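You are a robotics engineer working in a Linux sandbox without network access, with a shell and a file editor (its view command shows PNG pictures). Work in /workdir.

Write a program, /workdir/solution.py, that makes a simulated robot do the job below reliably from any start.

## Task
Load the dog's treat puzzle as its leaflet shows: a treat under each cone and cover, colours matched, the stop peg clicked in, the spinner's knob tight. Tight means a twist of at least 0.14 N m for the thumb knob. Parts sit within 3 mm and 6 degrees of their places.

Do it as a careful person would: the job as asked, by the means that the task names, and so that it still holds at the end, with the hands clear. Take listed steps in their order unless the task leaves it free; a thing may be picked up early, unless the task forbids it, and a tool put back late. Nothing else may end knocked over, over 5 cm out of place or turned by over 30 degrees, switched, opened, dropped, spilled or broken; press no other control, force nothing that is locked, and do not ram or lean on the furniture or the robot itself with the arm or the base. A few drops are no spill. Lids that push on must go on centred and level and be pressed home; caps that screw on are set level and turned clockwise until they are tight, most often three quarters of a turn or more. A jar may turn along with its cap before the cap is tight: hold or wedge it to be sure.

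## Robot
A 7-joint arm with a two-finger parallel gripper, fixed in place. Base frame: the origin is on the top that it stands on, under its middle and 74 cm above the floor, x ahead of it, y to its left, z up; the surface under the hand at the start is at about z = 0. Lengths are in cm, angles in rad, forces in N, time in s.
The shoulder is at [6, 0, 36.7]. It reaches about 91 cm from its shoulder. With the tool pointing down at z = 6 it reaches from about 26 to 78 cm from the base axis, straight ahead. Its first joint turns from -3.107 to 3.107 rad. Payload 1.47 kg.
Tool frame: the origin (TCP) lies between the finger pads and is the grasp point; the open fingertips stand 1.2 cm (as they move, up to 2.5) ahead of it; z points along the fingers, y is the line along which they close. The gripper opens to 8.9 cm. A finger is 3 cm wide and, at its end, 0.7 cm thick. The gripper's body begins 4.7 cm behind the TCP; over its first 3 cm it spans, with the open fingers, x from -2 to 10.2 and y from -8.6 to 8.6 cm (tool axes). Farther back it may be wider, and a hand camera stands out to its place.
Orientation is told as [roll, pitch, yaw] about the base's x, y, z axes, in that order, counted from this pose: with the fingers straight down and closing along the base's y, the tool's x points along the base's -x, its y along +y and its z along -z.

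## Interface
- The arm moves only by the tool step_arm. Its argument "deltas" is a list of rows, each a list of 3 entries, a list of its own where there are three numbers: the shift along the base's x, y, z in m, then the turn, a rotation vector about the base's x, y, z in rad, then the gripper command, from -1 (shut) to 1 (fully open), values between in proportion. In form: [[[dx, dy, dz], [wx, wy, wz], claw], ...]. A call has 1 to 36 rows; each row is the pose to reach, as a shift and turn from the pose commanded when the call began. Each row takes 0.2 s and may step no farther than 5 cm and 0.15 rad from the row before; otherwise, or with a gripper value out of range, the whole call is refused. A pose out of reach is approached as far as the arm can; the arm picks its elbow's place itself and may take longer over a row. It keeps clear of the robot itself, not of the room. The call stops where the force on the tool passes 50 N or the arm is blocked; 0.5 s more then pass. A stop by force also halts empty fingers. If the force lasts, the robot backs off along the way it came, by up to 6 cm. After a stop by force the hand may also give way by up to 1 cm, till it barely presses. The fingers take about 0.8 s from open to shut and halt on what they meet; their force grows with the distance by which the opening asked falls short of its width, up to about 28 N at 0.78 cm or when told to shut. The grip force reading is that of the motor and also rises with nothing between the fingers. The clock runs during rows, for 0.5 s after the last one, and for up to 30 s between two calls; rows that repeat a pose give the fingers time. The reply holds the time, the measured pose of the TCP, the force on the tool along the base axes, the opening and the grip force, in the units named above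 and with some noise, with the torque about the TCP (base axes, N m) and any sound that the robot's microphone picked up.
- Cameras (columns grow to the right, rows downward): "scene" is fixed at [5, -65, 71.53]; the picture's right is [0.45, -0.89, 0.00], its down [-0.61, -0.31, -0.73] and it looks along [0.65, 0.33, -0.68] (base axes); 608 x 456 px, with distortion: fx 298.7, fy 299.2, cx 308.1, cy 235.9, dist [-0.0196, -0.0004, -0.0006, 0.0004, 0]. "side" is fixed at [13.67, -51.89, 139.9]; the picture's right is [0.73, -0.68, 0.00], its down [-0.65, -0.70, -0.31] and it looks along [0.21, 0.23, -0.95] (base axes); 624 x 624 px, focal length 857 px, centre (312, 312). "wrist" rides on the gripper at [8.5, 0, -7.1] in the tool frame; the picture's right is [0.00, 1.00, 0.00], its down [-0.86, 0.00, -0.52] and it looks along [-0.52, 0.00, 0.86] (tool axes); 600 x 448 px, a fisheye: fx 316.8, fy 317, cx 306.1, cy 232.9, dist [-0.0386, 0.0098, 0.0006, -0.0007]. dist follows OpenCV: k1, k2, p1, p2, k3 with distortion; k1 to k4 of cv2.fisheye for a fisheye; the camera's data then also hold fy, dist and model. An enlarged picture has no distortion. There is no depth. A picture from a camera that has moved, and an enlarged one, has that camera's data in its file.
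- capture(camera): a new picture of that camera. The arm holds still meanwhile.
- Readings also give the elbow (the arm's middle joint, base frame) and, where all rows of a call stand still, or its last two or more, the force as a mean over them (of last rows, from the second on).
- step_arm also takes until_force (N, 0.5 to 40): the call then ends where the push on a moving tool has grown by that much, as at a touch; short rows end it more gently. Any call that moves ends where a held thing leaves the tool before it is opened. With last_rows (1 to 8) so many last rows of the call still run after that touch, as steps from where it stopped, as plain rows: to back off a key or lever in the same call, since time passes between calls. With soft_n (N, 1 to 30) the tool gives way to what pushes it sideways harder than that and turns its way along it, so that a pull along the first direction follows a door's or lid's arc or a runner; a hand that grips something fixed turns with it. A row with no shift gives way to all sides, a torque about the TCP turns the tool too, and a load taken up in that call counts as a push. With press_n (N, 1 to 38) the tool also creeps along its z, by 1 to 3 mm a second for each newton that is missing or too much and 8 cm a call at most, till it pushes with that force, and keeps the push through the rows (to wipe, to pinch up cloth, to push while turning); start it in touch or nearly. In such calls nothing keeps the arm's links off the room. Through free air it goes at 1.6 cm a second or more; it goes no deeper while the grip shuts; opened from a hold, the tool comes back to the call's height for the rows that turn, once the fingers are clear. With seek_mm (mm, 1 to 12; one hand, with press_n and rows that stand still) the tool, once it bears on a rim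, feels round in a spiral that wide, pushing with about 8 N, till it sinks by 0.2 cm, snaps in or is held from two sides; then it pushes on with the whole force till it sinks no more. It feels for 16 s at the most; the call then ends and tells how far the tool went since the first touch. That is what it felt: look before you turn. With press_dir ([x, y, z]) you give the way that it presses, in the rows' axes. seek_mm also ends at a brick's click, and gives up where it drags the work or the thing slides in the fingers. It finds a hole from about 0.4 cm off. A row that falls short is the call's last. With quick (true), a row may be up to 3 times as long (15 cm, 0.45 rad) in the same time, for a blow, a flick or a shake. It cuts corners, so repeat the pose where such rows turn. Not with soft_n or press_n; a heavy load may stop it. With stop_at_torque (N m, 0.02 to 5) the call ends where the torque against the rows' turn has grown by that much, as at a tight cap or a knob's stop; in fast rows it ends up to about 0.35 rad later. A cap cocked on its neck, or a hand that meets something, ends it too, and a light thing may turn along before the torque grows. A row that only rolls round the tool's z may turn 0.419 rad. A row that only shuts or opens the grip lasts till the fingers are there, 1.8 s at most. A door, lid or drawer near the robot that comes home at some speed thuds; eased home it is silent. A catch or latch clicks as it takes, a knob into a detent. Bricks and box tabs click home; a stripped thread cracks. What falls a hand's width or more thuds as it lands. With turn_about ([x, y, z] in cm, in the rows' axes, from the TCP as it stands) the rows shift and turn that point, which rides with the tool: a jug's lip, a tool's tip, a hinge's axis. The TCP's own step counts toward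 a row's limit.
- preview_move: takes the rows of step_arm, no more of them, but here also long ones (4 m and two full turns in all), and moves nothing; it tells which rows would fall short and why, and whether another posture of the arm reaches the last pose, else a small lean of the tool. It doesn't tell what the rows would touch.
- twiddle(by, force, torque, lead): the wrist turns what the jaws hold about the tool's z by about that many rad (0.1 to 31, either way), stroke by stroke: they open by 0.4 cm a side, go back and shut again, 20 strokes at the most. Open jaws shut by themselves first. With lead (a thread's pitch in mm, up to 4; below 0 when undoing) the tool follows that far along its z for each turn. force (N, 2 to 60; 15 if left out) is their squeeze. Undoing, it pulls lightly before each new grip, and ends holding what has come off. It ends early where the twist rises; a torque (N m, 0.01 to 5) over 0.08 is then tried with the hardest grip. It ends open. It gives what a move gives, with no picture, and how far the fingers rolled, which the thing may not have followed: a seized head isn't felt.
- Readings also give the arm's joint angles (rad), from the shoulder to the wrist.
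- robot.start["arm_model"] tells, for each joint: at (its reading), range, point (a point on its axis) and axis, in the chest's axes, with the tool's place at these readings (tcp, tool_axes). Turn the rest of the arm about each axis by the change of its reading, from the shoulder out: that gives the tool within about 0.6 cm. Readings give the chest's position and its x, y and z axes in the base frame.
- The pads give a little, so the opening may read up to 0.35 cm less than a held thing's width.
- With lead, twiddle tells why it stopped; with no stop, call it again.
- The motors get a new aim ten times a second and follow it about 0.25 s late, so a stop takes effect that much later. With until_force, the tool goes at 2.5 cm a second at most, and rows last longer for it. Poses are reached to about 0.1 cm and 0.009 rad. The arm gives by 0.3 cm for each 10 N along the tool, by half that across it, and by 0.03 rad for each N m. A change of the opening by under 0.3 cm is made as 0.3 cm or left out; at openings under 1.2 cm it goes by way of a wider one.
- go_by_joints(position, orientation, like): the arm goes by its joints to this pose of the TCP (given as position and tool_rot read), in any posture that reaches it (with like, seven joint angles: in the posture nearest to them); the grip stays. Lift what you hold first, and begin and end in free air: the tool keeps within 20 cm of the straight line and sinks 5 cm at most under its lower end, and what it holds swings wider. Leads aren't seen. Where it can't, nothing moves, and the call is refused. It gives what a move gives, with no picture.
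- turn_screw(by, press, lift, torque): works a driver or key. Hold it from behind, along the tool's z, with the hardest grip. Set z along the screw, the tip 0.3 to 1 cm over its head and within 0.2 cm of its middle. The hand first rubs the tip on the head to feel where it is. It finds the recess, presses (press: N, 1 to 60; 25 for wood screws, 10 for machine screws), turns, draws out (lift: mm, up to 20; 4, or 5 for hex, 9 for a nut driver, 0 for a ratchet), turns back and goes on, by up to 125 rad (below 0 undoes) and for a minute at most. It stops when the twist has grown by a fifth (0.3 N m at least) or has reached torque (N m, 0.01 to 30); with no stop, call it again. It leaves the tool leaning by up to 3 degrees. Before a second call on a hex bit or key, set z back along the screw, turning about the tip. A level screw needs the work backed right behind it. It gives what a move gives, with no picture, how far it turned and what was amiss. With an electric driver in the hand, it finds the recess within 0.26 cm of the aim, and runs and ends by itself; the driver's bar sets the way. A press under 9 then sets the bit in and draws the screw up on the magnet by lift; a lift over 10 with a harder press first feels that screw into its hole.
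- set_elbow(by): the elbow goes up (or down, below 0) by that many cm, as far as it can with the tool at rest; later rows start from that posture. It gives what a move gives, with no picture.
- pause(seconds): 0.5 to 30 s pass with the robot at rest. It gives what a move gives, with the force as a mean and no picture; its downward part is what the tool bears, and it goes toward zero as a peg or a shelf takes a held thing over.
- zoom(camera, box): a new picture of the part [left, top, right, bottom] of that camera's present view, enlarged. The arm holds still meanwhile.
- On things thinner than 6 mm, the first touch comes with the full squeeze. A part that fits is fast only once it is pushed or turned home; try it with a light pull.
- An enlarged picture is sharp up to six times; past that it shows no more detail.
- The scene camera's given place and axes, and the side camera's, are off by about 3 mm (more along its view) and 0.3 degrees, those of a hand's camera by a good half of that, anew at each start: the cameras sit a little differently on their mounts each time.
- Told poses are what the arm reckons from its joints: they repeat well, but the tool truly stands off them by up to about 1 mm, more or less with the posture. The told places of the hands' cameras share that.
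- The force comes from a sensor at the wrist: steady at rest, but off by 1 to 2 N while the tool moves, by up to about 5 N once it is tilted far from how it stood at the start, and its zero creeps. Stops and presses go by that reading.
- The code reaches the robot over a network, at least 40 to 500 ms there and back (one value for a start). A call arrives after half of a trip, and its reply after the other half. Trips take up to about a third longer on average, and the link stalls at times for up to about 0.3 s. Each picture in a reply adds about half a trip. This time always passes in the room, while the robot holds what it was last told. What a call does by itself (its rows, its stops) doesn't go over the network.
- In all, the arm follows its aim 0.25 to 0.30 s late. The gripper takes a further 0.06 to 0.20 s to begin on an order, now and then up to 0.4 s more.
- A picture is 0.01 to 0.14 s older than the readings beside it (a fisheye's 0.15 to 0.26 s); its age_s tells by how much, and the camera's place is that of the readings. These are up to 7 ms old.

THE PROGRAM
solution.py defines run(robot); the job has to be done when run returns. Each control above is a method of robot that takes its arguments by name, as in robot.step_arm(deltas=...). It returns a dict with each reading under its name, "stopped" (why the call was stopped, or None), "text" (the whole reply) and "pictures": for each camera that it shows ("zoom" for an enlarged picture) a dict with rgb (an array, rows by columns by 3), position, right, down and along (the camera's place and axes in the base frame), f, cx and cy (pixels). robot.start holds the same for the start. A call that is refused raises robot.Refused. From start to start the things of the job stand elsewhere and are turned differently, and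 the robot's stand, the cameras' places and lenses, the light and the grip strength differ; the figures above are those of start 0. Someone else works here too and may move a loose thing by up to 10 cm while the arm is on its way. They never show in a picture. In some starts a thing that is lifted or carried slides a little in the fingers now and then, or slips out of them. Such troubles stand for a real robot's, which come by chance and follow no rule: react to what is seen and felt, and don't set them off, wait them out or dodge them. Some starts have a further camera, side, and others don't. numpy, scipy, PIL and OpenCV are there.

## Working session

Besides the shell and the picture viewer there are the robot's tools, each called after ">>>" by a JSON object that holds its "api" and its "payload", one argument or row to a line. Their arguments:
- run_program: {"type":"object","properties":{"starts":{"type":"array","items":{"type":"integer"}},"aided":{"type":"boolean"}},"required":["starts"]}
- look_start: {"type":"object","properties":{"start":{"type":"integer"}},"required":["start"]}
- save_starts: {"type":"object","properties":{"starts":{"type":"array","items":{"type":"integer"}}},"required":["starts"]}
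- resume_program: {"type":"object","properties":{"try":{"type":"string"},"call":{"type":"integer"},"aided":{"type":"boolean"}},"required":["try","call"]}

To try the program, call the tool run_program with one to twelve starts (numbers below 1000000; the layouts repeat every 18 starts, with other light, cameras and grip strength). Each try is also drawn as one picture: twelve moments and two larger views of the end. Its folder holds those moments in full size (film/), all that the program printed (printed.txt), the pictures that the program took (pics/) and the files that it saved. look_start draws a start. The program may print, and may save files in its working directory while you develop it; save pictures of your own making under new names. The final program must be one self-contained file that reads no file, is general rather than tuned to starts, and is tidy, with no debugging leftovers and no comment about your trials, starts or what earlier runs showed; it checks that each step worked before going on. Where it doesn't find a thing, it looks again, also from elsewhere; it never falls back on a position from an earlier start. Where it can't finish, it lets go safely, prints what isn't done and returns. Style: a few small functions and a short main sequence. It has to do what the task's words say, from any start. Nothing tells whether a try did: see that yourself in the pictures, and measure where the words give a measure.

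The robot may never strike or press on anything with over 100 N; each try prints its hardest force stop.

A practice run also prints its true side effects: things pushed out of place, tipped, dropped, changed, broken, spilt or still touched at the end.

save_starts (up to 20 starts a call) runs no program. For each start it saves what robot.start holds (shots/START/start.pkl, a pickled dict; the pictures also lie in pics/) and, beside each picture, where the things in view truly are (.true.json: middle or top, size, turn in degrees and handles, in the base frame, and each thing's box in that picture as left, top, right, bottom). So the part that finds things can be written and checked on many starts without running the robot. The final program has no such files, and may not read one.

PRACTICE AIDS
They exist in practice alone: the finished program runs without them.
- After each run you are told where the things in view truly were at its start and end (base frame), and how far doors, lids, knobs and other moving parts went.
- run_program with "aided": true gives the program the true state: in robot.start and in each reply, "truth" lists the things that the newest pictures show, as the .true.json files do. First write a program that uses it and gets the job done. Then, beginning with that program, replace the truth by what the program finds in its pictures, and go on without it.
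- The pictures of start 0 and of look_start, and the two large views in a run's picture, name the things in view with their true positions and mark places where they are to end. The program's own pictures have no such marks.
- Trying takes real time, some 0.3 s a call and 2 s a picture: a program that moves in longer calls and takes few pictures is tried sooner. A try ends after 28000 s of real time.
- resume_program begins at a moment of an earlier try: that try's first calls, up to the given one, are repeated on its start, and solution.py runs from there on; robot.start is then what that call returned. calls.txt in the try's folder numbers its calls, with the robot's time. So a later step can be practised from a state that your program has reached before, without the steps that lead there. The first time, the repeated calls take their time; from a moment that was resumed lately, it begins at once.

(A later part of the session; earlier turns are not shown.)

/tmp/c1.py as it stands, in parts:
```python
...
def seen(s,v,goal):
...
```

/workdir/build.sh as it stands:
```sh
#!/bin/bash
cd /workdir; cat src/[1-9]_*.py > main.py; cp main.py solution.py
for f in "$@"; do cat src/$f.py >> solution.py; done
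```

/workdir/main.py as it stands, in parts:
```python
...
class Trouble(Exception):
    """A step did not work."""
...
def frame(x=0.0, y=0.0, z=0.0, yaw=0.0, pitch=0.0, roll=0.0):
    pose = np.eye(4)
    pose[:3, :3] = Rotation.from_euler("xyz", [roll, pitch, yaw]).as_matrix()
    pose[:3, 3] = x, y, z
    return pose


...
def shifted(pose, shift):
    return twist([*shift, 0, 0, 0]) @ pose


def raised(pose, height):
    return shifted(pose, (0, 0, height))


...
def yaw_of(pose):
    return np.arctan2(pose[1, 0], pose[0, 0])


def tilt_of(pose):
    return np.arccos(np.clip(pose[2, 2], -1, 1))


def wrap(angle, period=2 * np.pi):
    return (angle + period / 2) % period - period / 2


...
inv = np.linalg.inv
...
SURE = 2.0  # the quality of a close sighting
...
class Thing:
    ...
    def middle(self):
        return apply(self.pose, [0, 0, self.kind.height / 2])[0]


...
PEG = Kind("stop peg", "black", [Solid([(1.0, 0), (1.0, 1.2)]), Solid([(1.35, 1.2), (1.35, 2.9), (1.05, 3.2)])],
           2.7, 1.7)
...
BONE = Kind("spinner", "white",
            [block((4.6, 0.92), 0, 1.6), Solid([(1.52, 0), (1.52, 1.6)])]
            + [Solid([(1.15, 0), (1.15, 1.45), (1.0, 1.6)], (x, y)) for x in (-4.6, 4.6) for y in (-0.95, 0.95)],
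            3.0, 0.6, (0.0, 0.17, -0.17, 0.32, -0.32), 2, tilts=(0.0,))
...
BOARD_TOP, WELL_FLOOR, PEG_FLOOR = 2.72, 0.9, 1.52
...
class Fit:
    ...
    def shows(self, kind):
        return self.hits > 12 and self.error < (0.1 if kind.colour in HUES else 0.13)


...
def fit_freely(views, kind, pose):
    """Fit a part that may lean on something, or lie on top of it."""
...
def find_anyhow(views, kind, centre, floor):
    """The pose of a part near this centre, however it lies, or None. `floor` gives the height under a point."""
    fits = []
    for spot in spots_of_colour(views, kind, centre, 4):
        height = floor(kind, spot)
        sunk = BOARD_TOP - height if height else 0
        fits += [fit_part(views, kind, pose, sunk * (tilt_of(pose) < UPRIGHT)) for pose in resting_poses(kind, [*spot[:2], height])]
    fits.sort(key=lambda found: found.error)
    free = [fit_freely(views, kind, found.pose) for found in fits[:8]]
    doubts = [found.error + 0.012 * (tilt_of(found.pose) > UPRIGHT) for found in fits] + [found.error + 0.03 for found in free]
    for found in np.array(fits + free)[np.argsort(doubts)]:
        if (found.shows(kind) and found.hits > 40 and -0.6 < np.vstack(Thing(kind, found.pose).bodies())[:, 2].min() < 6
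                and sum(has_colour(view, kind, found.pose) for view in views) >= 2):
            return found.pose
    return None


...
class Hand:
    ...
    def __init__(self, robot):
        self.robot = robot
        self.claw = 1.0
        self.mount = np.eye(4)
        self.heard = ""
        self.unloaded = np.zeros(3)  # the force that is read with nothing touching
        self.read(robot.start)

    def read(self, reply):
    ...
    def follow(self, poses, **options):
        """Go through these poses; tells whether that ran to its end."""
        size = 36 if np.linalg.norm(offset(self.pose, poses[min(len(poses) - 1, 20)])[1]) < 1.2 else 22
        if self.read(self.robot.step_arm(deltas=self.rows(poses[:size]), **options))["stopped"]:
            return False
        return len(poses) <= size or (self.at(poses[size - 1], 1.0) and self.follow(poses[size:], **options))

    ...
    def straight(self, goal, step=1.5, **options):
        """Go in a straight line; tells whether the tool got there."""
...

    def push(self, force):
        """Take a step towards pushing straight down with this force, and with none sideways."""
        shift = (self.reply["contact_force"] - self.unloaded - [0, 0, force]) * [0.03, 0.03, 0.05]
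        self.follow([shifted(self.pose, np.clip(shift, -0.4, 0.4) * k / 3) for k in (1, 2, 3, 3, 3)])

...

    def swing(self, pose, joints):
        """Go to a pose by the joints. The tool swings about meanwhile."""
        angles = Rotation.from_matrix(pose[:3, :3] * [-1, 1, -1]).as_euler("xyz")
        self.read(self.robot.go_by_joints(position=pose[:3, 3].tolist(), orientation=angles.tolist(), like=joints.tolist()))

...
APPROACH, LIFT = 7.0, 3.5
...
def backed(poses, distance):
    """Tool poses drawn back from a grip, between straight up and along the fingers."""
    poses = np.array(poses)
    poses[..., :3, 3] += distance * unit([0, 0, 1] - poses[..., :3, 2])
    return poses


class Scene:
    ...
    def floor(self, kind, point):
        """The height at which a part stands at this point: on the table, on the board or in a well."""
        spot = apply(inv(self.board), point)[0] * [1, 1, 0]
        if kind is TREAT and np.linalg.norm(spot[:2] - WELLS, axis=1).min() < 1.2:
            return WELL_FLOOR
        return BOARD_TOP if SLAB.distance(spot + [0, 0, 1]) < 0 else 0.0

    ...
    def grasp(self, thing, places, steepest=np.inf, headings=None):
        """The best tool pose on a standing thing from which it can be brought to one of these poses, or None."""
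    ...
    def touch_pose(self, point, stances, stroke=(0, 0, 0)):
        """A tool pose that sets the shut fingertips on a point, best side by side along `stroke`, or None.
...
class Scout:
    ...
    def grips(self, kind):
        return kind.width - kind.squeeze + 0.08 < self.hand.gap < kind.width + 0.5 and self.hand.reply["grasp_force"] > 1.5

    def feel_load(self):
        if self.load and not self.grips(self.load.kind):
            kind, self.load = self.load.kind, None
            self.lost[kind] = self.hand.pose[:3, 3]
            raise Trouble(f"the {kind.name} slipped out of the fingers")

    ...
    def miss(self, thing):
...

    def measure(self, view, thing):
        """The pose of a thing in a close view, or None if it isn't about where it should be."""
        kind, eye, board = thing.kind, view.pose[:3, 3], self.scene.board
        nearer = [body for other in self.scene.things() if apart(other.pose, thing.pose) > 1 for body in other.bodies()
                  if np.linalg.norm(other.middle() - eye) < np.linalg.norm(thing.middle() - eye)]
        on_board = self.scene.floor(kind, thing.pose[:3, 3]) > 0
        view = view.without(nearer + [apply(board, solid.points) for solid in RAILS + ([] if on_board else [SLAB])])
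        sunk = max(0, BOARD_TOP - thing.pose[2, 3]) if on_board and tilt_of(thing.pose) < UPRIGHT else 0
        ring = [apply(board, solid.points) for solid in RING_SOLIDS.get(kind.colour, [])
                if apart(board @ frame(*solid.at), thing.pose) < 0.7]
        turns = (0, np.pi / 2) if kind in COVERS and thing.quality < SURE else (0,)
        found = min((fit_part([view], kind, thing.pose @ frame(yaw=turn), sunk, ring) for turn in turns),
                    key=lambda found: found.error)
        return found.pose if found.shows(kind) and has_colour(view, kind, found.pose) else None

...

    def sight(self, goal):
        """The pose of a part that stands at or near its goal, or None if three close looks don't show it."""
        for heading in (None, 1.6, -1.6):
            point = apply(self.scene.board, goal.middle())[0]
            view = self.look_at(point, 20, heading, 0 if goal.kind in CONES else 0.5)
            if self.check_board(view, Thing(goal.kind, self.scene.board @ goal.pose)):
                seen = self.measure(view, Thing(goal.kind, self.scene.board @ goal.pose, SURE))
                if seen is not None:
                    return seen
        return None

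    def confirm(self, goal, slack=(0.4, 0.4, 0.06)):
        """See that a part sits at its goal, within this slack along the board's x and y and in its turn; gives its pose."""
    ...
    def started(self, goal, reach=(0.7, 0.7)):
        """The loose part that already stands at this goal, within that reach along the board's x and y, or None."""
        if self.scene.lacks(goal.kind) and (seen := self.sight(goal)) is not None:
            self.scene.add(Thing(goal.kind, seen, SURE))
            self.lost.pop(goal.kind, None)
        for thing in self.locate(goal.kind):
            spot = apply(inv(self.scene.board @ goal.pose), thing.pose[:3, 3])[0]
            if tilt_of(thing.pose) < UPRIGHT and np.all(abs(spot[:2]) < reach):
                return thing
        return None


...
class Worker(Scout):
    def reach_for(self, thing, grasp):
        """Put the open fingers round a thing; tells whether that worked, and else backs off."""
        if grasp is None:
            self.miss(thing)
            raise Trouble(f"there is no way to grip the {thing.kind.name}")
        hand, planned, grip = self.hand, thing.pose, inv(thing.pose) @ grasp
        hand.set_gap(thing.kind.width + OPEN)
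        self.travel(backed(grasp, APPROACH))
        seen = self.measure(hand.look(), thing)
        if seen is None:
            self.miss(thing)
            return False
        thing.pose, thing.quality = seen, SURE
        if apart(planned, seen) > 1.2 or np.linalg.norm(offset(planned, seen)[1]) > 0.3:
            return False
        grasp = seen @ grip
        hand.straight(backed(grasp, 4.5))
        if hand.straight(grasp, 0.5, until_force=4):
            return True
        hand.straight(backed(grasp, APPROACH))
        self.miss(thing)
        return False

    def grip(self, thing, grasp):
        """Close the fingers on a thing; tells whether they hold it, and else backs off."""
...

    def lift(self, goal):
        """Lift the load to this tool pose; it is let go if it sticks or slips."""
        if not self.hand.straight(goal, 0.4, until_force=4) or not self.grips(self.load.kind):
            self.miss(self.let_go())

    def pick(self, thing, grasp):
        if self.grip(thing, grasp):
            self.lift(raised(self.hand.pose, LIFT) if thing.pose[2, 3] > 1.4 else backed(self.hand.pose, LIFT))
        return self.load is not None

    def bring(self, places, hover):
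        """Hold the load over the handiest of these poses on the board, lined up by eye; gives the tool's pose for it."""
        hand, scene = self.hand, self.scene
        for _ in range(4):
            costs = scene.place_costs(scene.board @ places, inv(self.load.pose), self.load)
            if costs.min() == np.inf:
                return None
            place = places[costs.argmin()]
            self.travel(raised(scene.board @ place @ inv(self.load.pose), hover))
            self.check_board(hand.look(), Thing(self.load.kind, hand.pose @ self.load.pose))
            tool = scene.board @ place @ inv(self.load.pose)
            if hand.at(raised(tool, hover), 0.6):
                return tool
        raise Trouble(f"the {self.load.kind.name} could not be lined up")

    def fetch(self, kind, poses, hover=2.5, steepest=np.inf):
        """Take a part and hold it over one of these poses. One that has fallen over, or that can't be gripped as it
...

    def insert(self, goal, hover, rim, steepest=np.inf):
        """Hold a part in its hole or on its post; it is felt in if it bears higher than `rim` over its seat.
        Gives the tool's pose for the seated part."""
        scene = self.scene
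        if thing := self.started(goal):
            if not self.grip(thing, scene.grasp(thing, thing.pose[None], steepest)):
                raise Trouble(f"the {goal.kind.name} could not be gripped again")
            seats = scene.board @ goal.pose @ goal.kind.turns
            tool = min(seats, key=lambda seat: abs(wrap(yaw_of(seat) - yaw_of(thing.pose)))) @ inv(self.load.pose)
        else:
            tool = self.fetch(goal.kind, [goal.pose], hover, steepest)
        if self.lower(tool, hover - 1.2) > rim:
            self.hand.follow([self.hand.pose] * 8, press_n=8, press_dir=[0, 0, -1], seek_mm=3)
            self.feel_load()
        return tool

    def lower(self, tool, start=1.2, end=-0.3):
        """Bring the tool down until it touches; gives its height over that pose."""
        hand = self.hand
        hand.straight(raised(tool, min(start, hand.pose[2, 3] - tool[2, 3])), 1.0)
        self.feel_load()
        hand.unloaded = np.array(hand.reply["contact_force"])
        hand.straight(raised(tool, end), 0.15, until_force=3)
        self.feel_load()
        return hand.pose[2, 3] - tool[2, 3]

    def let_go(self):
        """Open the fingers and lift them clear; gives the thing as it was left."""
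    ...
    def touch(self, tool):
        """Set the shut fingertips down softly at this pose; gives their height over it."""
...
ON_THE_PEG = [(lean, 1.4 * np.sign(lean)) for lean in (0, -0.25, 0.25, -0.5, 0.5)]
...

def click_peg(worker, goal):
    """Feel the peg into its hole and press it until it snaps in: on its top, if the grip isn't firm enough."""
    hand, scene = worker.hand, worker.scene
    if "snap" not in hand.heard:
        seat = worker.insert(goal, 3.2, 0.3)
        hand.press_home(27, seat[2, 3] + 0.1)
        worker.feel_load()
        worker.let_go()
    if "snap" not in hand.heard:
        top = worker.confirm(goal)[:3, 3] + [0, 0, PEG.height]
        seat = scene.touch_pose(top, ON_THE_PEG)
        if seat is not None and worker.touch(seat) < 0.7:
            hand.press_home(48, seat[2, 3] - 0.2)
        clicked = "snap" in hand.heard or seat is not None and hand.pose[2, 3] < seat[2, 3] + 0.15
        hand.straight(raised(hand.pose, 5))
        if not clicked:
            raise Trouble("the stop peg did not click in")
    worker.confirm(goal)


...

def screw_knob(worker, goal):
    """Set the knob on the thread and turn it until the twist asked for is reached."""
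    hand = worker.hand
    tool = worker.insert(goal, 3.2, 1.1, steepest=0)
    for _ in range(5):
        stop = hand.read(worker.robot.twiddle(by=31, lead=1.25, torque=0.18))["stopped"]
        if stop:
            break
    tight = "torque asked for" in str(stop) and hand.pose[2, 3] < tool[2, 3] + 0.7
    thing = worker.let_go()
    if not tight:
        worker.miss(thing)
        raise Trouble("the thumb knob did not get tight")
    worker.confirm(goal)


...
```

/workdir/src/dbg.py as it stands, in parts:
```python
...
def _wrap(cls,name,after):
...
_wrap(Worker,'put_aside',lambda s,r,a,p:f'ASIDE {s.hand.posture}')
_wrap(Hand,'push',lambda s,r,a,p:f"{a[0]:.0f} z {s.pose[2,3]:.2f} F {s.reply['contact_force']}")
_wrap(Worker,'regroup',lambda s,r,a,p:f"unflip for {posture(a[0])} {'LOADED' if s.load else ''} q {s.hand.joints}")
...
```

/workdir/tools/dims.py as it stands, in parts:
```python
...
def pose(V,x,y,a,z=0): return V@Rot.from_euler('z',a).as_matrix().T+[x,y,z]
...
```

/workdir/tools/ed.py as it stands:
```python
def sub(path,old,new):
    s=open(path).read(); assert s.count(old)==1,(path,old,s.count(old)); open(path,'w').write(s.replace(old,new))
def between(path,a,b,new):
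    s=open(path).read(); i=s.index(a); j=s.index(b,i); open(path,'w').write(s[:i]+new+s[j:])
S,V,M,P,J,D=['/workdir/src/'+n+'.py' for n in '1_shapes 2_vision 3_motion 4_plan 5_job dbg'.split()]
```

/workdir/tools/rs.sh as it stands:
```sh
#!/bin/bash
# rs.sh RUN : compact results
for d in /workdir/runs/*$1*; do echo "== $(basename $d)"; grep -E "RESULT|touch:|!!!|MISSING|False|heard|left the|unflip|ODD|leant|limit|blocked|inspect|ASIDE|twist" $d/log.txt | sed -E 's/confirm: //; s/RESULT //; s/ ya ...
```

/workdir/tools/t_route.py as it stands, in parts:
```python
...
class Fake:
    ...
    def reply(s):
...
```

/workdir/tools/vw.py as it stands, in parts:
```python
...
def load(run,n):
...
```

```bash
cd /workdir; cat > /tmp/e.py <<'E'
from ed import *
between(M,'    def push(','    def swing','''    def borne(self):
        """The force with which the tool is held up."""
        return self.reply["contact_force"][2] - self.unloaded[2]

    def push(self, force, over=None):
        """Take a step towards pushing down with this force: over that pose, or else with no force sideways."""
        shift = (self.reply["contact_force"] - self.unloaded - [0, 0, force]) * [0.03, 0.03, 0.05]
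        if over is not None:
            shift[:2] = over[:2, 3] - self.pose[:2, 3]
        self.follow([shifted(self.pose, np.clip(shift, -0.4, 0.4) * k / 3) for k in (1, 2, 3, 3, 3)])

    def press_home(self, lowest, over=None):
        """Push harder and harder until a snap is heard or the tool is down at that height; then ease off."""
        for force in (*range(6, 48, 3), 47, 47):
            if "snap" not in self.heard and self.pose[2, 3] > lowest:
                self.push(force, over)
        for _ in range(12):
            if self.borne() > 4:
                self.push(max(self.borne() - 8, 1), over)

''')
sub(J,'''    def measure(self, view, thing):
        """The pose of a thing in a close view, or None if it isn't about where it should be."""''','''    def measure(self, view, thing, share=0.0):
        """The pose of a thing in a close view, or None if it isn't about where it should be, or less than this
        share of its outline is seen."""''')
sub(J,"return found.pose if found.shows(kind) and has_colour","return found.pose if found.shows(kind) and found.share > share and has_colour")
sub(J,"    def sight(self, goal):","    def sight(self, goal, share=0.0):")
sub(J,"Thing(goal.kind, self.scene.board @ goal.pose, SURE))\n                if seen","Thing(goal.kind, self.scene.board @ goal.pose, SURE), share)\n                if seen")
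sub(J,"(seen := self.sight(goal)) is not None","(seen := self.sight(goal, 0.87)) is not None")
sub(J,'''        hand.straight(backed(grasp, 4.5))
''','''        hand.straight(backed(grasp, 4.5))
        hand.weigh()
''')
sub(M,'''    def borne(self):''','''    def weigh(self):
        """Note the force that is read while nothing touches."""
        self.unloaded = np.array(self.reply["contact_force"])

    def borne(self):''')
sub(M,"        self.unloaded = np.zeros(3)  # the force that is read with nothing touching\n","        self.unloaded = np.zeros(3)\n")
s=open(J).read().replace('hand.unloaded = np.array(hand.reply["contact_force"])','hand.weigh()'); open(J,'w').write(s)
between(J,'    def lift(','    def bring','''    def lift(self, goal):
        """Lift the load to this tool pose; it is let go if it sticks or slips."""
        hand = self.hand
        if not hand.straight(goal, 0.4, until_force=7 + np.clip(hand.borne(), 0, 20)) or not self.grips(self.load.kind):
            self.miss(self.let_go())

    def pick(self, thing, grasp):
        """Take a thing up: along its own axis if it may stand in a hole or on the post."""
        if self.grip(thing, grasp):
            on_board = self.scene.floor(thing.kind, thing.middle()) > 0
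            axis = thing.pose[:3, 2] if tilt_of(thing.pose) < 0.8 else np.array([0, 0, 1])
            self.lift(shifted(self.hand.pose, LIFT * axis) if on_board else backed(self.hand.pose, LIFT))
        return self.load is not None

''')
between(J,'    def insert(','    def lower','''    def take(self, goal, hover, steepest=np.inf):
        """Hold a part at or over its goal; gives the tool's pose for the seated part."""
        scene = self.scene
        thing = self.started(goal)
        if thing is None:
            return self.fetch(goal.kind, [goal.pose], hover, steepest)
        if not self.grip(thing, scene.grasp(thing, thing.pose[None], steepest)):
            raise Trouble(f"the {goal.kind.name} could not be gripped again")
        seats = scene.board @ goal.pose @ goal.kind.turns
        return min(seats, key=lambda seat: abs(wrap(yaw_of(seat) - yaw_of(thing.pose)))) @ inv(self.load.pose)

    def insert(self, tool, start, rim):
        """Set the load in its hole or on its post; it is felt in if it bears higher than `rim` over its seat."""
        if self.lower(tool, start) > rim:
            self.hand.follow([self.hand.pose] * 8, press_n=8, press_dir=[0, 0, -1], seek_mm=3)
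            self.feel_load()

''')
between(J,'def click_peg','def screw_knob','''def press_peg(worker, peg):
    """Press on the top of a peg that stands at its hole; tells whether it is then home."""
    hand, scene = worker.hand, worker.scene
    scene.loose.remove(peg)
    home = frame(*peg.pose[:2, 3], PEG_FLOOR)
    tool, height = scene.touch_pose(raised(home, PEG.height)[:3, 3], ON_THE_PEG), 0.4
    if tool is not None:
        if worker.touch(tool) < 0.7:
            hand.press_home(tool[2, 3] - 0.2, hand.pose)
        height = hand.pose[2, 3] - tool[2, 3]
        hand.straight(raised(hand.pose, 5))
    if "snap" in hand.heard or height < 0.15:
        return True
    scene.loose.append(Thing(PEG, raised(home, height), SURE))
    return False


def click_peg(worker, goal):
    """Feel the peg into its hole and press it until it snaps in: on its top, if the grip isn't firm enough."""
    hand = worker.hand
    if "snap" not in hand.heard and not ((peg := worker.started(goal)) and press_peg(worker, peg)):
        tool = worker.fetch(PEG, [goal.pose], 3.2)
        worker.insert(tool, 2.0, 0.3)
        hand.press_home(tool[2, 3] + 0.1)
        worker.let_go()
        if "snap" not in hand.heard:
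            worker.lost[PEG] = hand.pose[:3, 3]
            raise Trouble("the stop peg has not clicked in")
    worker.confirm(goal)


def seat(worker, goal):
    """Stand a cone in its ring, or the spinner on its post."""
    hover = 4.5 if goal.kind is BONE else 2.8
    tool = worker.take(goal, hover)
    worker.insert(tool, hover - 1.2, 0.4)
    if worker.hand.pose[2, 3] > tool[2, 3] + 0.7:
        raise Trouble(f"the {goal.kind.name} did not go down to its seat")
    worker.let_go()
    worker.confirm(goal)


''')
sub(J,"    tool = worker.insert(goal, 3.2, 1.1, steepest=0)\n","    tool = worker.take(goal, 3.2, steepest=0)\n    worker.insert(tool, 2.0, 1.1)\n")
sub(V,'''    free = [fit_freely(views, kind, found.pose) for found in fits[:8]]
''','''    free = sorted((fit_freely(views, kind, found.pose) for found in fits[:8]), key=lambda found: found.error)
    upended = frame(z=kind.height, roll=np.pi)
    free += [fit_freely(views, kind, found.pose @ upended) for found in free[:2]]
''')
E
PYTHONPATH=tools python3 /tmp/e.py; ./build.sh; cat tools/d_insp.py; cat tools/t_insp.py
```

```text
"""d_insp.py run_start n3 : candidates of one inspection, drawn"""
import sys; sys.path[:0]=['/workdir','/workdir/tools']
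from t_insp import *; import main
r,name,ns,pt=[c for c in cases([sys.argv[1]],99) if c[2][-1]>=int(sys.argv[2])][0]
k,ds,s,vs,T=prep(r,name,ns,pt); F=[]
for fn in ('fit_part','fit_freely'):
    def w(f,fn=fn):
        def g(*a): x=f(*a); F.append((x,fn)); return x
        return g
    setattr(main,fn,w(getattr(main,fn)))
p=main.find_anyhow(vs,k,np.append(pt,2),s.floor)
print(name,ns,[(t['centre'],t['tilt']) for t in T],'spots',spots_of_colour(vs,k,np.append(pt,2),4))
F.sort(key=lambda x:x[0].error)
for x,fn in F[:int(os.environ.get('N',8))]: print(fn,Thing(k,x.pose).middle(),f'{np.degrees(tilt_of(x.pose)):.0f} n{x.hits} s{x.share:.2f} e{x.error:.3f}',[int(has_colour(v,k,x.pose)) for v in vs])
p=F[0][0].pose if p is None else p; c=np.array(T[0]['centre']) if T else p[:3,3]
sheet([draw(d,v,int(os.environ.get('H',45)),330,v.project(c),[(k.solids,p,(255,0,255))],False) for d,v in zip(ds,vs)])
"""t_insp.py part/of globs : find_anyhow on recorded inspections"""
import sys,time,re,os; sys.path[:0]=['/workdir','/workdir/tools']
from vw import *
def cases(globs,per=3):
    for r in sorted(sum([glob.glob('/workdir/runs/'+g) for g in globs],[])):
        ns=sorted(int(f[1:-4]) for f in os.listdir(r) if re.match(r'v\d+\.pkl',f)); seen={}
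        for l in open(r+'/log.txt'):
            m=re.match(r'\[(\d+)\] inspect: (.*?) at \[([^\]]*)\]',l)
            if m:
                seen[m[2]]=seen.get(m[2],0)+1
                if seen[m[2]]<=per: yield r,m[2],[n for n in ns if n<=int(m[1])][-3:],np.array(m[3].split(),float)
def prep(r,name,ns,pt):
    k=[k for k in KINDS if name==k.name][0]; ds=[pickle.load(open(f'{r}/v{n:03d}.pkl','rb')) for n in ns]; s=scene_of(ds[-1]); s0=scene_of(ds[0])
    known=[b for t in s0.things() if t.kind is k for b in t.bodies()]+[b for t in s.things() if t.kind is not k for b in t.bodies()]+[apply(s.leaflet,EASEL)]+[apply(s.board,x.points) for x in RING_SOLIDS.get(k.colour,[])+PATCHES.get(k.colour,[])]
    T=[t for t in ds[-1]['truth'] if t['name']==NAME[k.name.split()[-1]] and np.hypot(*(pt-t['centre'][:2]))<24 and not any(np.linalg.norm(x.middle()-t['centre'])<.8 for x in s0.things())]
    return k,ds,s,[view_of(d).without(known,.2) for d in ds],T
if __name__=='__main__':
  i,n=map(int,sys.argv[1].split('/'))
  for r,name,ns,pt in list(cases(sys.argv[2:],int(os.environ.get('PER',3))))[i::n]:
    k,ds,s,vs,T=prep(r,name,ns,pt); t0=time.time(); p=find_anyhow(vs,k,np.append(pt,2),s.floor)
    if p is None: res='None'
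    else:
        c=Thing(k,p).middle(); t=min(T,key=lambda t:np.linalg.norm(c-t['centre']),default=None); tl=np.degrees(tilt_of(p))
        res=f'{c} {tl:.0f}'
        if t and np.linalg.norm(c-t['centre'])<.4 and (abs(tl-t['tilt'])<7 or k in(TREAT,BONE) and abs(180-tl-t['tilt'])<7): res='ok '+f"{np.linalg.norm(c-t['centre']):.2f} z{c[2]:.1f} t{t['tilt']}"; T=''
    print(r[14:],name,ns,res,[(t['centre'],t['tilt']) for t in T] or '',f'{time.time()-t0:.0f}s',flush=True)
```

```bash
cd /workdir; export OMP_NUM_THREADS=1; (PER=5 python3 tools/t_insp.py 0/2 '030*' '02[5-9]*' > /tmp/a.txt 2>&1 & PER=5 python3 tools/t_insp.py 1/2 '030*' '02[5-9]*' > /tmp/b.txt 2>&1; wait); sort /tmp/a.txt /tmp/b.txt | cut -c1-170
```

```text
025_start6 treat [74, 76, 78] None  3s
025_start6 treat [85, 87, 89] None  3s
025_start7 thumb knob [254, 257, 259] ok 0.05 z1.4 t0  5s
025_start9 treat [70, 73, 75] ok 0.11 z0.8 t0  4s
026_start11 purple cone [188, 190, 192] None [([48.7, -18.9, 5.3], 0)] 3s
026_start11 purple cone [196, 199, 201] None [([48.7, -18.9, 5.3], 0)] 3s
026_start11 purple cone [205, 207, 209] None [([48.7, -18.9, 5.3], 0)] 3s
026_start11 purple cone [216, 219, 221] None [([48.7, -18.9, 5.3], 0)] 3s
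026_start11 purple cone [225, 228, 230] None [([48.7, -18.9, 5.3], 0)] 3s
026_start11 treat [82, 84, 86] ok 0.12 z0.8 t0  3s
026_start12 purple cone [176, 178, 180] None [([46.7, -12.8, 5.3], 0)] 4s
026_start12 purple cone [184, 187, 189] None [([46.7, -12.8, 5.3], 0)] 3s
026_start12 purple cone [193, 196, 198] ok 0.21 z5.3 t0  4s
026_start12 purple cone [202, 205, 207] None  2s
026_start12 purple cone [215, 217, 219] None [([46.7, -12.8, 5.3], 0)] 4s
026_start13 treat [114, 117, 119] None [([12.5, -32.5, 3.2], 0), ([12.6, -32.5, 4.8], 0)] 5s
026_start13 treat [141, 144, 146] None [([12.8, -32.7, 6.3], 0), ([12.5, -32.6, 3.2], 0), ([12.6, -32.7, 4.8], 0)] 5s
026_start13 treat [150, 153, 155] None [([12.8, -32.7, 6.3], 0), ([12.5, -32.6, 3.2], 0), ([12.6, -32.5, 1.7], 0), ([12.6, -32.7, 4.8], 0)] 5s
026_start13 treat [66, 69, 71] ok 0.15 z1.7 t0  4s
026_start13 treat [90, 93, 95] None [([12.5, -32.5, 3.2], 0)] 5s
026_start14 treat [104, 107, 109] ok 0.04 z0.8 t0  4s
026_start14 treat [87, 90, 92] ok 0.07 z0.8 t0  4s
026_start14 yellow cover [151, 153, 155] [20.87 24.3   4.57] 10 [([21.8, 24.4, 4.4], 0)] 8s
026_start14 yellow cover [168, 171, 173] [18.96 36.69  4.81] 11 [([19.5, 37.2, 4.4], 0)] 9s
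026_start14 yellow cover [186, 188, 190] [18.66 36.65  4.74] 10 [([19.2, 37.3, 4.4], 0)] 10s
026_start14 yellow cover [203, 205, 207] [18.33 36.91  4.8 ] 10 [([18.9, 37.5, 4.4], 0)] 9s
026_start14 yellow cover [214, 217, 219] [18.33 36.97  4.77] 8 [([18.9, 37.5, 4.4], 0)] 9s
026_start15 purple cone [212, 214, 216] None [([50.3, -8.0, 5.3], 0)] 4s
026_start15 purple cone [220, 223, 225] None [([50.3, -8.0, 5.3], 0)] 3s
026_start15 purple cone [229, 232, 234] None [([50.3, -8.0, 5.3], 0)] 3s
026_start15 purple cone [238, 240, 242] None  2s
026_start15 purple cone [250, 252, 254] None [([50.3, -8.0, 5.3], 0)] 4s
026_start15 stop peg [161, 164, 166] ok 0.12 z1.6 t0  5s
026_start15 treat [26, 29, 31] ok 0.18 z0.8 t0  4s
026_start15 treat [91, 93, 95] ok 0.10 z0.8 t0  4s
026_start16 yellow cover [149, 152, 154] [16.45 30.86  2.36] 176 [([17.6, 31.1, 4.4], 0)] 7s
026_start16 yellow cover [158, 161, 163] [16.44 30.86  2.48] 176 [([17.6, 31.1, 4.4], 0)] 7s
026_start16 yellow cover [176, 179, 181] [ 8.33 47.79  2.26] 171 [([9.0, 48.7, 4.4], 0)] 8s
026_start16 yellow cover [194, 196, 198] [ 7.92 48.57  2.28] 172 [([8.5, 49.5, 4.4], 0)] 9s
026_start16 yellow cover [98, 101, 103] ok 0.13 z1.7 t0  8s
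029_start12 treat [65, 68, 70] ok 0.08 z0.8 t0  5s
030_start11 treat [83, 85, 87] ok 0.11 z0.8 t0  3s
030_start14 treat [145, 147, 150] ok 0.04 z0.8 t0  4s
030_start14 treat [93, 96, 98] ok 0.01 z0.8 t0  4s
030_start15 stop peg [172, 174, 176] ok 0.11 z1.6 t0  5s
030_start17 stop peg [216, 219, 221] ok 0.21 z3.6 t34  6s
030_start17 stop peg [237, 239, 241] ok 0.19 z3.7 t34  6s
030_start17 stop peg [258, 260, 262] ok 0.25 z3.6 t34  5s
030_start17 stop peg [279, 282, 284] ok 0.23 z3.6 t34  6s
030_start17 stop peg [301, 304, 306] ok 0.23 z3.6 t34  5s
030_start17 treat [60, 62, 64] ok 0.12 z0.8 t0  5s
```

```bash
cd /workdir; cat > /tmp/e.py <<'E'
from ed import *
sub(D,"_wrap(Hand,'push',lambda s,r,a,p:f\"{a[0]:.0f} z {s.pose[2,3]:.2f} F {s.reply['contact_force']}\")","_wrap(Hand,'push',lambda s,r,a,p:f\"{a[0]:.0f} at {s.pose[:3,3]} F {s.reply['contact_force']}\")")
E
PYTHONPATH=tools python3 /tmp/e.py; ./build.sh dbg; python3 -m pyflakes main.py 2>&1 | head; python3 -c "import main"
```

```text
python3.13: No module named pyflakes
```

>>> {"api": "run_program", "payload": {
  "starts": [11,14,16,17],
  "aided": true
}}

```text
start 11: the program ran to its end; ended at 763 s after 280 calls; force stops 0; side effects: none; picture: runs/033_start11/film.png
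truly, at the start (base frame, cm): puzzle board middle [46.4, -12.2, 2.8], turned 119.0 degrees; liver treat middle [69.1, -20.7, 0.8], turned 112.0 degrees; liver treat middle [73.2, -16.0, 0.8], turned 146.0 degrees; liver treat middle [79.8, -18.7, 0.8], turned -176.0 degrees; liver treat middle [62.4, -28.4, 0.8], turned -77.0 degrees; liver treat middle [74.3, -28.6, 0.8], turned -39.0 degrees; wooden cone middle [63.1, -42.1, 2.6], turned 120.0 degrees; wooden cone middle [70.3, -38.2, 2.6], turned 164.0 degrees; wooden cone middle [57.8, -36.6, 2.6], turned 167.0 degrees; sliding cover middle [38.9, 22.1, 1.7], turned 143.0 degrees; sliding cover middle [31.7, 10.6, 1.7], turned 113.0 degrees; bone spinner middle [19.9, -1.3, 0.8], turned 121.0 degrees; stop peg middle [29.8, 3.4, 1.6], turned 148.0 degrees; thumb knob middle [23.2, 12.9, 1.4], turned 151.0 degrees; puzzle leaflet middle [29.0, -33.2, 13.3], turned 138.0 degrees
truly, at the end (base frame, cm): puzzle board middle [46.3, -12.2, 2.8], turned 120.0 degrees; liver treat middle [57.4, -19.3, 1.7], turned 162.0 degrees; liver treat middle [46.2, -25.6, 1.7], turned 126.0 degrees; liver treat middle [41.5, -17.7, 1.7], turned 103.0 degrees; liver treat middle [53.3, -12.3, 1.7], turned 19.0 degrees; liver treat middle [48.5, -18.9, 1.7], turned -104.0 degrees; wooden cone middle [46.1, -25.6, 5.3], turned 123.0 degrees; wooden cone middle [41.7, -17.7, 5.3], turned 165.0 degrees; wooden cone middle [48.7, -18.8, 5.3], turned 177.0 degrees; sliding cover middle [57.4, -19.2, 4.4], turned 120.0 degrees; sliding cover middle [53.5, -12.2, 4.4], turned 119.0 degrees; bone spinner middle [38.3, -7.0, 3.5], turned -58.0 degrees; stop peg middle [49.2, -4.6, 3.1], turned 164.0 degrees; thumb knob middle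 [38.2, -7.0, 5.8], turned -143.0 degrees; puzzle leaflet middle [29.0, -33.2, 13.3], turned 138.0 degrees

start 14: the program ran to its end; ended at 770 s after 269 calls; force stops 0; side effects: none; picture: runs/033_start14/film.png
truly, at the start (base frame, cm): puzzle board middle [28.5, 13.2, 2.8], turned -88.0 degrees; liver treat middle [11.9, 34.3, 0.8], turned -72.0 degrees; liver treat middle [19.2, 36.4, 0.8], turned -18.0 degrees; liver treat middle [20.0, 47.7, 0.8], turned -6.0 degrees; liver treat middle [25.4, 34.6, 0.8], turned 26.0 degrees; liver treat middle [13.2, 27.0, 0.8], turned 66.0 degrees; wooden cone middle [41.5, 37.7, 2.6], turned -112.0 degrees; wooden cone middle [32.9, 41.3, 2.6], turned -86.0 degrees; wooden cone middle [32.3, 34.3, 2.6], turned -82.0 degrees; sliding cover middle [14.9, -24.1, 1.7], turned -93.0 degrees; sliding cover middle [17.2, -11.6, 1.7], turned -122.0 degrees; bone spinner middle [41.1, -13.8, 0.8], turned -95.0 degrees; stop peg middle [27.4, -12.3, 1.6], turned -77.0 degrees; thumb knob middle [32.0, -19.4, 1.4], turned -114.0 degrees; puzzle leaflet middle [58.8, 5.2, 13.3], turned -96.0 degrees
truly, at the end (base frame, cm): puzzle board middle [28.4, 13.3, 2.8], turned -88.0 degrees; liver treat middle [35.1, 16.1, 1.7], turned -117.0 degrees; liver treat middle [22.0, 16.5, 1.7], turned 81.0 degrees; liver treat middle [29.4, 20.3, 1.7], turned -32.0 degrees; liver treat middle [21.9, 24.4, 1.7], turned -17.0 degrees; liver treat middle [34.8, 25.0, 1.7], turned 23.0 degrees; wooden cone middle [34.7, 25.0, 5.3], turned -105.0 degrees; wooden cone middle [35.1, 16.0, 5.3], turned -107.0 degrees; wooden cone middle [29.3, 20.3, 5.3], turned -99.0 degrees; sliding cover middle [21.8,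 24.4, 4.4], turned -89.0 degrees; sliding cover middle [22.1, 16.5, 4.4], turned -89.0 degrees; bone spinner middle [33.1, 5.0, 3.5], turned 92.0 degrees; stop peg middle [22.4, 7.8, 3.1], turned 54.0 degrees; thumb knob middle [33.2, 4.9, 5.8], turned -54.0 degrees; puzzle leaflet middle [58.8, 5.2, 13.3], turned -96.0 degrees

start 16: the program ran to its end; ended at 996 s after 395 calls; force stops 0; side effects: none; picture: runs/033_start16/film.png
truly, at the start (base frame, cm): puzzle board middle [26.1, 21.1, 2.8], turned -78.0 degrees; liver treat middle [18.0, 43.6, 0.8], turned -51.0 degrees; liver treat middle [8.6, 48.1, 0.8], turned -86.0 degrees; liver treat middle [14.5, 58.3, 0.8], turned -21.0 degrees; liver treat middle [25.6, 43.4, 0.8], turned 21.0 degrees; liver treat middle [20.6, 51.2, 0.8], turned 43.0 degrees; wooden cone middle [42.1, 49.5, 2.6], turned -112.0 degrees; wooden cone middle [29.1, 60.5, 2.6], turned -114.0 degrees; wooden cone middle [32.4, 47.6, 2.6], turned -76.0 degrees; sliding cover middle [18.4, -12.4, 1.7], turned -105.0 degrees; sliding cover middle [21.2, -3.6, 1.7], turned -93.0 degrees; bone spinner middle [35.5, -9.5, 0.8], turned -89.0 degrees; stop peg middle [31.9, -0.3, 1.6], turned -81.0 degrees; thumb knob middle [29.3, -11.6, 1.4], turned -86.0 degrees; puzzle leaflet middle [53.8, 11.9, 13.3], turned -89.0 degrees
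truly, at the end (base frame, cm): puzzle board middle [26.0, 20.6, 2.8], turned -79.0 degrees; liver treat middle [25.7, 27.8, 1.7], turned -66.0 degrees; liver treat middle [32.1, 24.4, 1.7], turned -134.0 degrees; liver treat middle [30.4, 33.3, 1.7], turned -47.0 degrees; liver treat middle [17.7, 30.6, 1.7], turned -43.0 degrees; liver treat middle [19.3, 22.9, 1.7], turned 44.0 degrees; wooden cone middle [30.4, 33.2, 5.3], turned -102.0 degrees; wooden cone middle [32.2, 24.4, 5.3], turned -120.0 degrees; wooden cone middle [25.8, 27.7, 5.3], turned -77.0 degrees; sliding cover middle [17.6, 30.9, 4.4], turned -78.0 degrees; sliding cover middle [19.2, 22.9, 4.4], turned -79.0 degrees; bone spinner middle [32.1, 13.1, 3.5], turned 104.0 degrees; stop peg middle [20.9, 14.3, 3.1], turned -62.0 degrees; thumb knob middle [32.1, 13.1, 5.8], turned -140.0 degrees; puzzle leaflet middle [53.8, 11.9, 13.3], turned -89.0 degrees
Trying again: the stop peg has not clicked in.
Trying again: the spinner is not in its place.
Trying again: the spinner is not in its place.
Trying again: the thumb knob did not get tight.

start 17: the program ran to its end; ended at 781 s after 322 calls; force stops 0; side effects: none; picture: runs/033_start17/film.png
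truly, at the start (base frame, cm): puzzle board middle [52.6, -19.4, 2.8], turned -46.0 degrees; liver treat middle [31.7, -6.4, 0.8], turned -53.0 degrees; liver treat middle [25.2, -14.0, 0.8], turned -11.0 degrees; liver treat middle [22.5, -8.4, 0.8], turned 9.0 degrees; liver treat middle [46.6, 1.5, 0.8], turned 52.0 degrees; liver treat middle [30.2, 8.0, 0.8], turned 130.0 degrees; wooden cone middle [51.0, 7.6, 2.6], turned -40.0 degrees; wooden cone middle [37.5, 14.4, 2.6], turned -19.0 degrees; wooden cone middle [40.3, 4.3, 2.6], turned -37.0 degrees; sliding cover middle [67.7, -50.1, 1.7], turned -16.0 degrees; sliding cover middle [50.8, -41.4, 1.7], turned -57.0 degrees; bone spinner middle [82.1, -24.8, 0.8], turned -68.0 degrees; stop peg middle [65.9, -37.2, 1.6], turned -26.0 degrees; thumb knob middle [77.9, -37.1, 1.4], turned -44.0 degrees
truly, at the end (base frame, cm): puzzle board middle [58.1, -15.2, 2.8], turned -44.0 degrees; liver treat middle [51.3, -17.1, 1.7], turned 6.0 degrees; liver treat middle [53.9, -9.5, 1.7], turned 21.0 degrees; liver treat middle [54.3, -2.3, 1.7], turned 34.0 degrees; liver treat middle [45.3, -11.5, 1.7], turned 171.0 degrees; liver treat middle [61.1, -8.3, 1.7], turned 106.0 degrees; wooden cone middle [54.5, -2.4, 5.3], turned -48.0 degrees; wooden cone middle [61.0, -8.5, 5.3], turned -61.0 degrees; wooden cone middle [53.9, -9.4, 5.3], turned -59.0 degrees; sliding cover middle [45.4, -11.6, 4.4], turned -44.0 degrees; sliding cover middle [51.3, -17.2, 4.4], turned -44.0 degrees; bone spinner middle [67.3, -17.8, 3.5], turned -41.0 degrees; stop peg middle [57.5, -23.3, 3.1], turned 58.0 degrees; thumb knob middle [67.3, -17.8, 5.8], turned 54.0 degrees; puzzle leaflet middle [67.9, 12.3, 13.3],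 turned -41.0 degrees
Trying again: the stop peg has not clicked in.
```

```bash
cd /workdir; cp -r src bak/src_033; N=14 W=230 bash tools/rs.sh 033 | grep -v "RESULT\|^\[[0-9]*\] seen" ; grep -h "BAD\|ODD" runs/033*/log.txt | cut -c1-260
```

```text
== 033_start11
[49] touch: -0.03 F [-0.2 -0.1 0.9] psi -0.3 lean -0
[161] > the tool went since the first touch: [-0.02, -0.05, -0.61] F [0.4, 3.6, 6.2]
[166] > heard: snap F [1.3, -1.5, 8.0]
[171] ODD joints: leeway 0.82 from [ 2.15 -0.59 -2.22 2.23 -0.79 0.83 -0.03] expected [ 0.87 0.48 -0.71 2.24 -0.28 0.72 2.13] got [ 1.41 1.07 -1.25 2.21 0.7 0.86 1.42]
[184] > the tool went since the first touch: [-0.13, 0.1, -0.54] | stopped in row 8: it sank and bears again, or is held from two sides F [0.3, -1.1, 0.0]
== 033_start14
[43] ODD joints: leeway 0.29 from [ 0.36 0.51 0.73 2.47 -0.89 0.43 0.55] expected [-1.09 0.42 1.5 2.97 -1.26 0.44 -1.54] got [ 0.66 -0.08 0.17 3.08 0.11 0.14 -2.44]
[111] ODD joints: leeway 0.27 from [ 2.55 0.54 -2.05 3. 0.77 0.86 -0.31] expected [ 1.18 -0.44 -1.07 2.88 -0.39 0.92 0.5 ] got [ 2.4 0.45 -2.05 2.87 0.57 0.98 -0.24]
[157] > the tool went since the first touch: [-0.05, -0.25, -0.3] | stopped in row 8: it sank and bears again, or is held from two sides F [0.2, -0.1, 2.8]
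[167] > heard: snap F [0.7, 3.3, 23.5]
[177] measure: purple cone MISSING (n0 s0.00 e0.300) err [4.87 0.1 0. ]
[177] grip: purple cone False gap 4.25 f 0.1 r43 psi 0.0 lean -0
== 033_start16
[30] ODD joints: leeway 0.38 from [ 2.07 0.11 -0.81 2.75 0.27 0.32 0.8 ] expected [ 1.19 0.2 -0.31 2.55 0.82 0.8 -2.63] got [ 1.03 0.19 -0.15 2.55 0.79 0.77 -2.62]
[39] grip: treat False gap 3.96 f 0.0 r53 psi -0.0 lean -0
[48] inspect: treat at [20.61 51.05] (n187 s0.87 e0.059)(n213 s1.00 e0.026)(n210 s0.98 e0.031) known [ 8.75 47.93 0.8 ] q1.0 err [ 0.15 -0.17 0. ] ; [14.67 58.17 0.8 ] q1.0 tilt 0 err [ 0.17 -0.13 -0. ] ; [18.01 43.39 0.8 ] q1.1 t
[56] ODD joints: leeway 0.30 from [ 1.89 0.63 -0.63 2.21 0.76 0.54 0.41] expected [ 2.68 -0.03 -1.69 2.96 -0.18 0.18 0.96] got [ 1.24 0.02 -0.19 2.96 0. 0.16 0.83]
[78] ODD joints: leeway 0.27 from [ 2.18 0.19 -1.13 2.69 0.46 0.41 -0.37] expected [ 2.76 1.02 -1.28 2.51 0.79 0.79 1.44] got [ 2.01 0.28 -0.71 2.53 -0.5 0.66 2.38]
[108] ODD joints: leeway 0.68 from [ 1.3 0.26 -0.33 2.45 0.2 0.45 -0.19] expected [ 2.31 0.73 -1.04 2.32 0.22 0.65 1.79] got [ 2.12 0.57 -0.88 2.32 -0.09 0.65 2.01]
[127] ODD joints: leeway 0.00 from [ 1.52 -0.34 -1.08 2.96 -0.39 0.65 0.62] expected [ 2.43 -0.1 -1.89 2.98 -0.04 0.38 0.37] got [ 2.4 -0.14 -1.91 2.97 -0.15 0.37 0.44]
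[130] ODD joints: leeway 0.02 from [ 2.98 -0.66 -2.08 2.58 -0.8 0.59 1.4 ] expected [ 3.03 -0.68 -2.09 2.54 -0.79 0.6 1.42] got [ 3. -0.72 -2.07 2.53 -0.84 0.63 1.45]
[130] ODD joints: leeway -0.26 from [ 2.41 -0.14 -1.91 2.97 -0.15 0.37 0.44] expected [ 3.31 -0.45 -2.3 2.58 -0.34 0.46 1.09] got [ 3. -0.72 -2.07 2.53 -0.84 0.63 1.45]
== 033_start17
[27] check_board: False (n560 s0.81 e0.089)(n560 s0.81 e0.089)(n560 s0.81 e0.089) err [-0.2 -0.03] -0.4
[38] ODD joints: leeway 0.42 from [-1.77 -1.37 1.79 2.25 1.04 1.04 1.24] expected [-1.55 -0.8 1.63 2.85 1.35 0.83 -0.92] got [-1.09 -0.11 0.94 2.96 0.35 0.26 -0.26]
[40] ODD joints: leeway 0.00 from [-1.09 -0.11 0.94 2.96 0.35 0.26 -0.26] expected [-1.13 0.11 0.72 2.93 -0.56 0.14 0.37] got [-1.13 0.12 0.71 2.93 -0.59 0.14 0.39]
[102] touch: -0.03 F [-0.1 0.1 0.6] psi 0.4 lean -0
[170] > the tool went since the first touch: [0.02, 0.0, -0.27] F [-1.4, -2.3, 5.5]
[186] !!! Trying again: the stop peg has not clicked in.
[171] ODD joints: leeway 0.82 from [ 2.15 -0.59 -2.22  2.23 -0.79  0.83 -0.03] expected [ 0.87  0.48 -0.71  2.24 -0.28  0.72  2.13] got [ 1.41  1.07 -1.25  2.21  0.7   0.86  1.42]
[239] ODD joints: leeway 0.32 from [ 0.74  0.26 -0.93  2.89  0.7   0.72 -0.19] expected [ 0.83  0.19 -1.    2.71 -2.25  0.17 -0.3 ] got [ 0.5   0.12 -0.69  2.74 -2.17  0.24 -0.42]
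[43] ODD joints: leeway 0.29 from [ 0.36  0.51  0.73  2.47 -0.89  0.43  0.55] expected [-1.09  0.42  1.5   2.97 -1.26  0.44 -1.54] got [ 0.66 -0.08  0.17  3.08  0.11  0.14 -2.44]
[111] ODD joints: leeway 0.27 from [ 2.55  0.54 -2.05  3.    0.77  0.86 -0.31] expected [ 1.18 -0.44 -1.07  2.88 -0.39  0.92  0.5 ] got [ 2.4   0.45 -2.05  2.87  0.57  0.98 -0.24]
[247] ODD joints: leeway 0.00 from [ 0.82  0.26 -0.39  2.83  0.99  0.1  -2.12] expected [ 1.3  -0.15 -1.25  2.92 -0.54  0.29 -1.02] got [ 1.28 -0.14 -1.23  2.92 -0.51  0.29 -1.04]
[30] ODD joints: leeway 0.38 from [ 2.07  0.11 -0.81  2.75  0.27  0.32  0.8 ] expected [ 1.19  0.2  -0.31  2.55  0.82  0.8  -2.63] got [ 1.03  0.19 -0.15  2.55  0.79  0.77 -2.62]
[56] ODD joints: leeway 0.30 from [ 1.89  0.63 -0.63  2.21  0.76  0.54  0.41] expected [ 2.68 -0.03 -1.69  2.96 -0.18  0.18  0.96] got [ 1.24  0.02 -0.19  2.96  0.    0.16  0.83]
[78] ODD joints: leeway 0.27 from [ 2.18  0.19 -1.13  2.69  0.46  0.41 -0.37] expected [ 2.76  1.02 -1.28  2.51  0.79  0.79  1.44] got [ 2.01  0.28 -0.71  2.53 -0.5   0.66  2.38]
[108] ODD joints: leeway 0.68 from [ 1.3   0.26 -0.33  2.45  0.2   0.45 -0.19] expected [ 2.31  0.73 -1.04  2.32  0.22  0.65  1.79] got [ 2.12  0.57 -0.88  2.32 -0.09  0.65  2.01]
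[127] ODD joints: leeway 0.00 from [ 1.52 -0.34 -1.08  2.96 -0.39  0.65  0.62] expected [ 2.43 -0.1  -1.89  2.98 -0.04  0.38  0.37] got [ 2.4  -0.14 -1.91  2.97 -0.15  0.37  0.44]
[130] ODD joints: leeway 0.02 from [ 2.98 -0.66 -2.08  2.58 -0.8   0.59  1.4 ] expected [ 3.03 -0.68 -2.09  2.54 -0.79  0.6   1.42] got [ 3.   -0.72 -2.07  2.53 -0.84  0.63  1.45]
[130] ODD joints: leeway -0.26 from [ 2.41 -0.14 -1.91  2.97 -0.15  0.37  0.44] expected [ 3.31 -0.45 -2.3   2.58 -0.34  0.46  1.09] got [ 3.   -0.72 -2.07  2.53 -0.84  0.63  1.45]
[333] ODD joints: leeway 0.31 from [ 1.48 -1.35 -1.63  2.63 -1.    1.15 -1.26] expected [ 2.34 -0.33 -1.48  2.64 -0.94  1.07  2.74] got [ 2.37 -0.48 -1.51  2.63 -1.04  1.19  2.81]
[38] ODD joints: leeway 0.42 from [-1.77 -1.37  1.79  2.25  1.04  1.04  1.24] expected [-1.55 -0.8   1.63  2.85  1.35  0.83 -0.92] got [-1.09 -0.11  0.94  2.96  0.35  0.26 -0.26]
[40] ODD joints: leeway 0.00 from [-1.09 -0.11  0.94  2.96  0.35  0.26 -0.26] expected [-1.13  0.11  0.72  2.93 -0.56  0.14  0.37] got [-1.13  0.12  0.71  2.93 -0.59  0.14  0.39]
```

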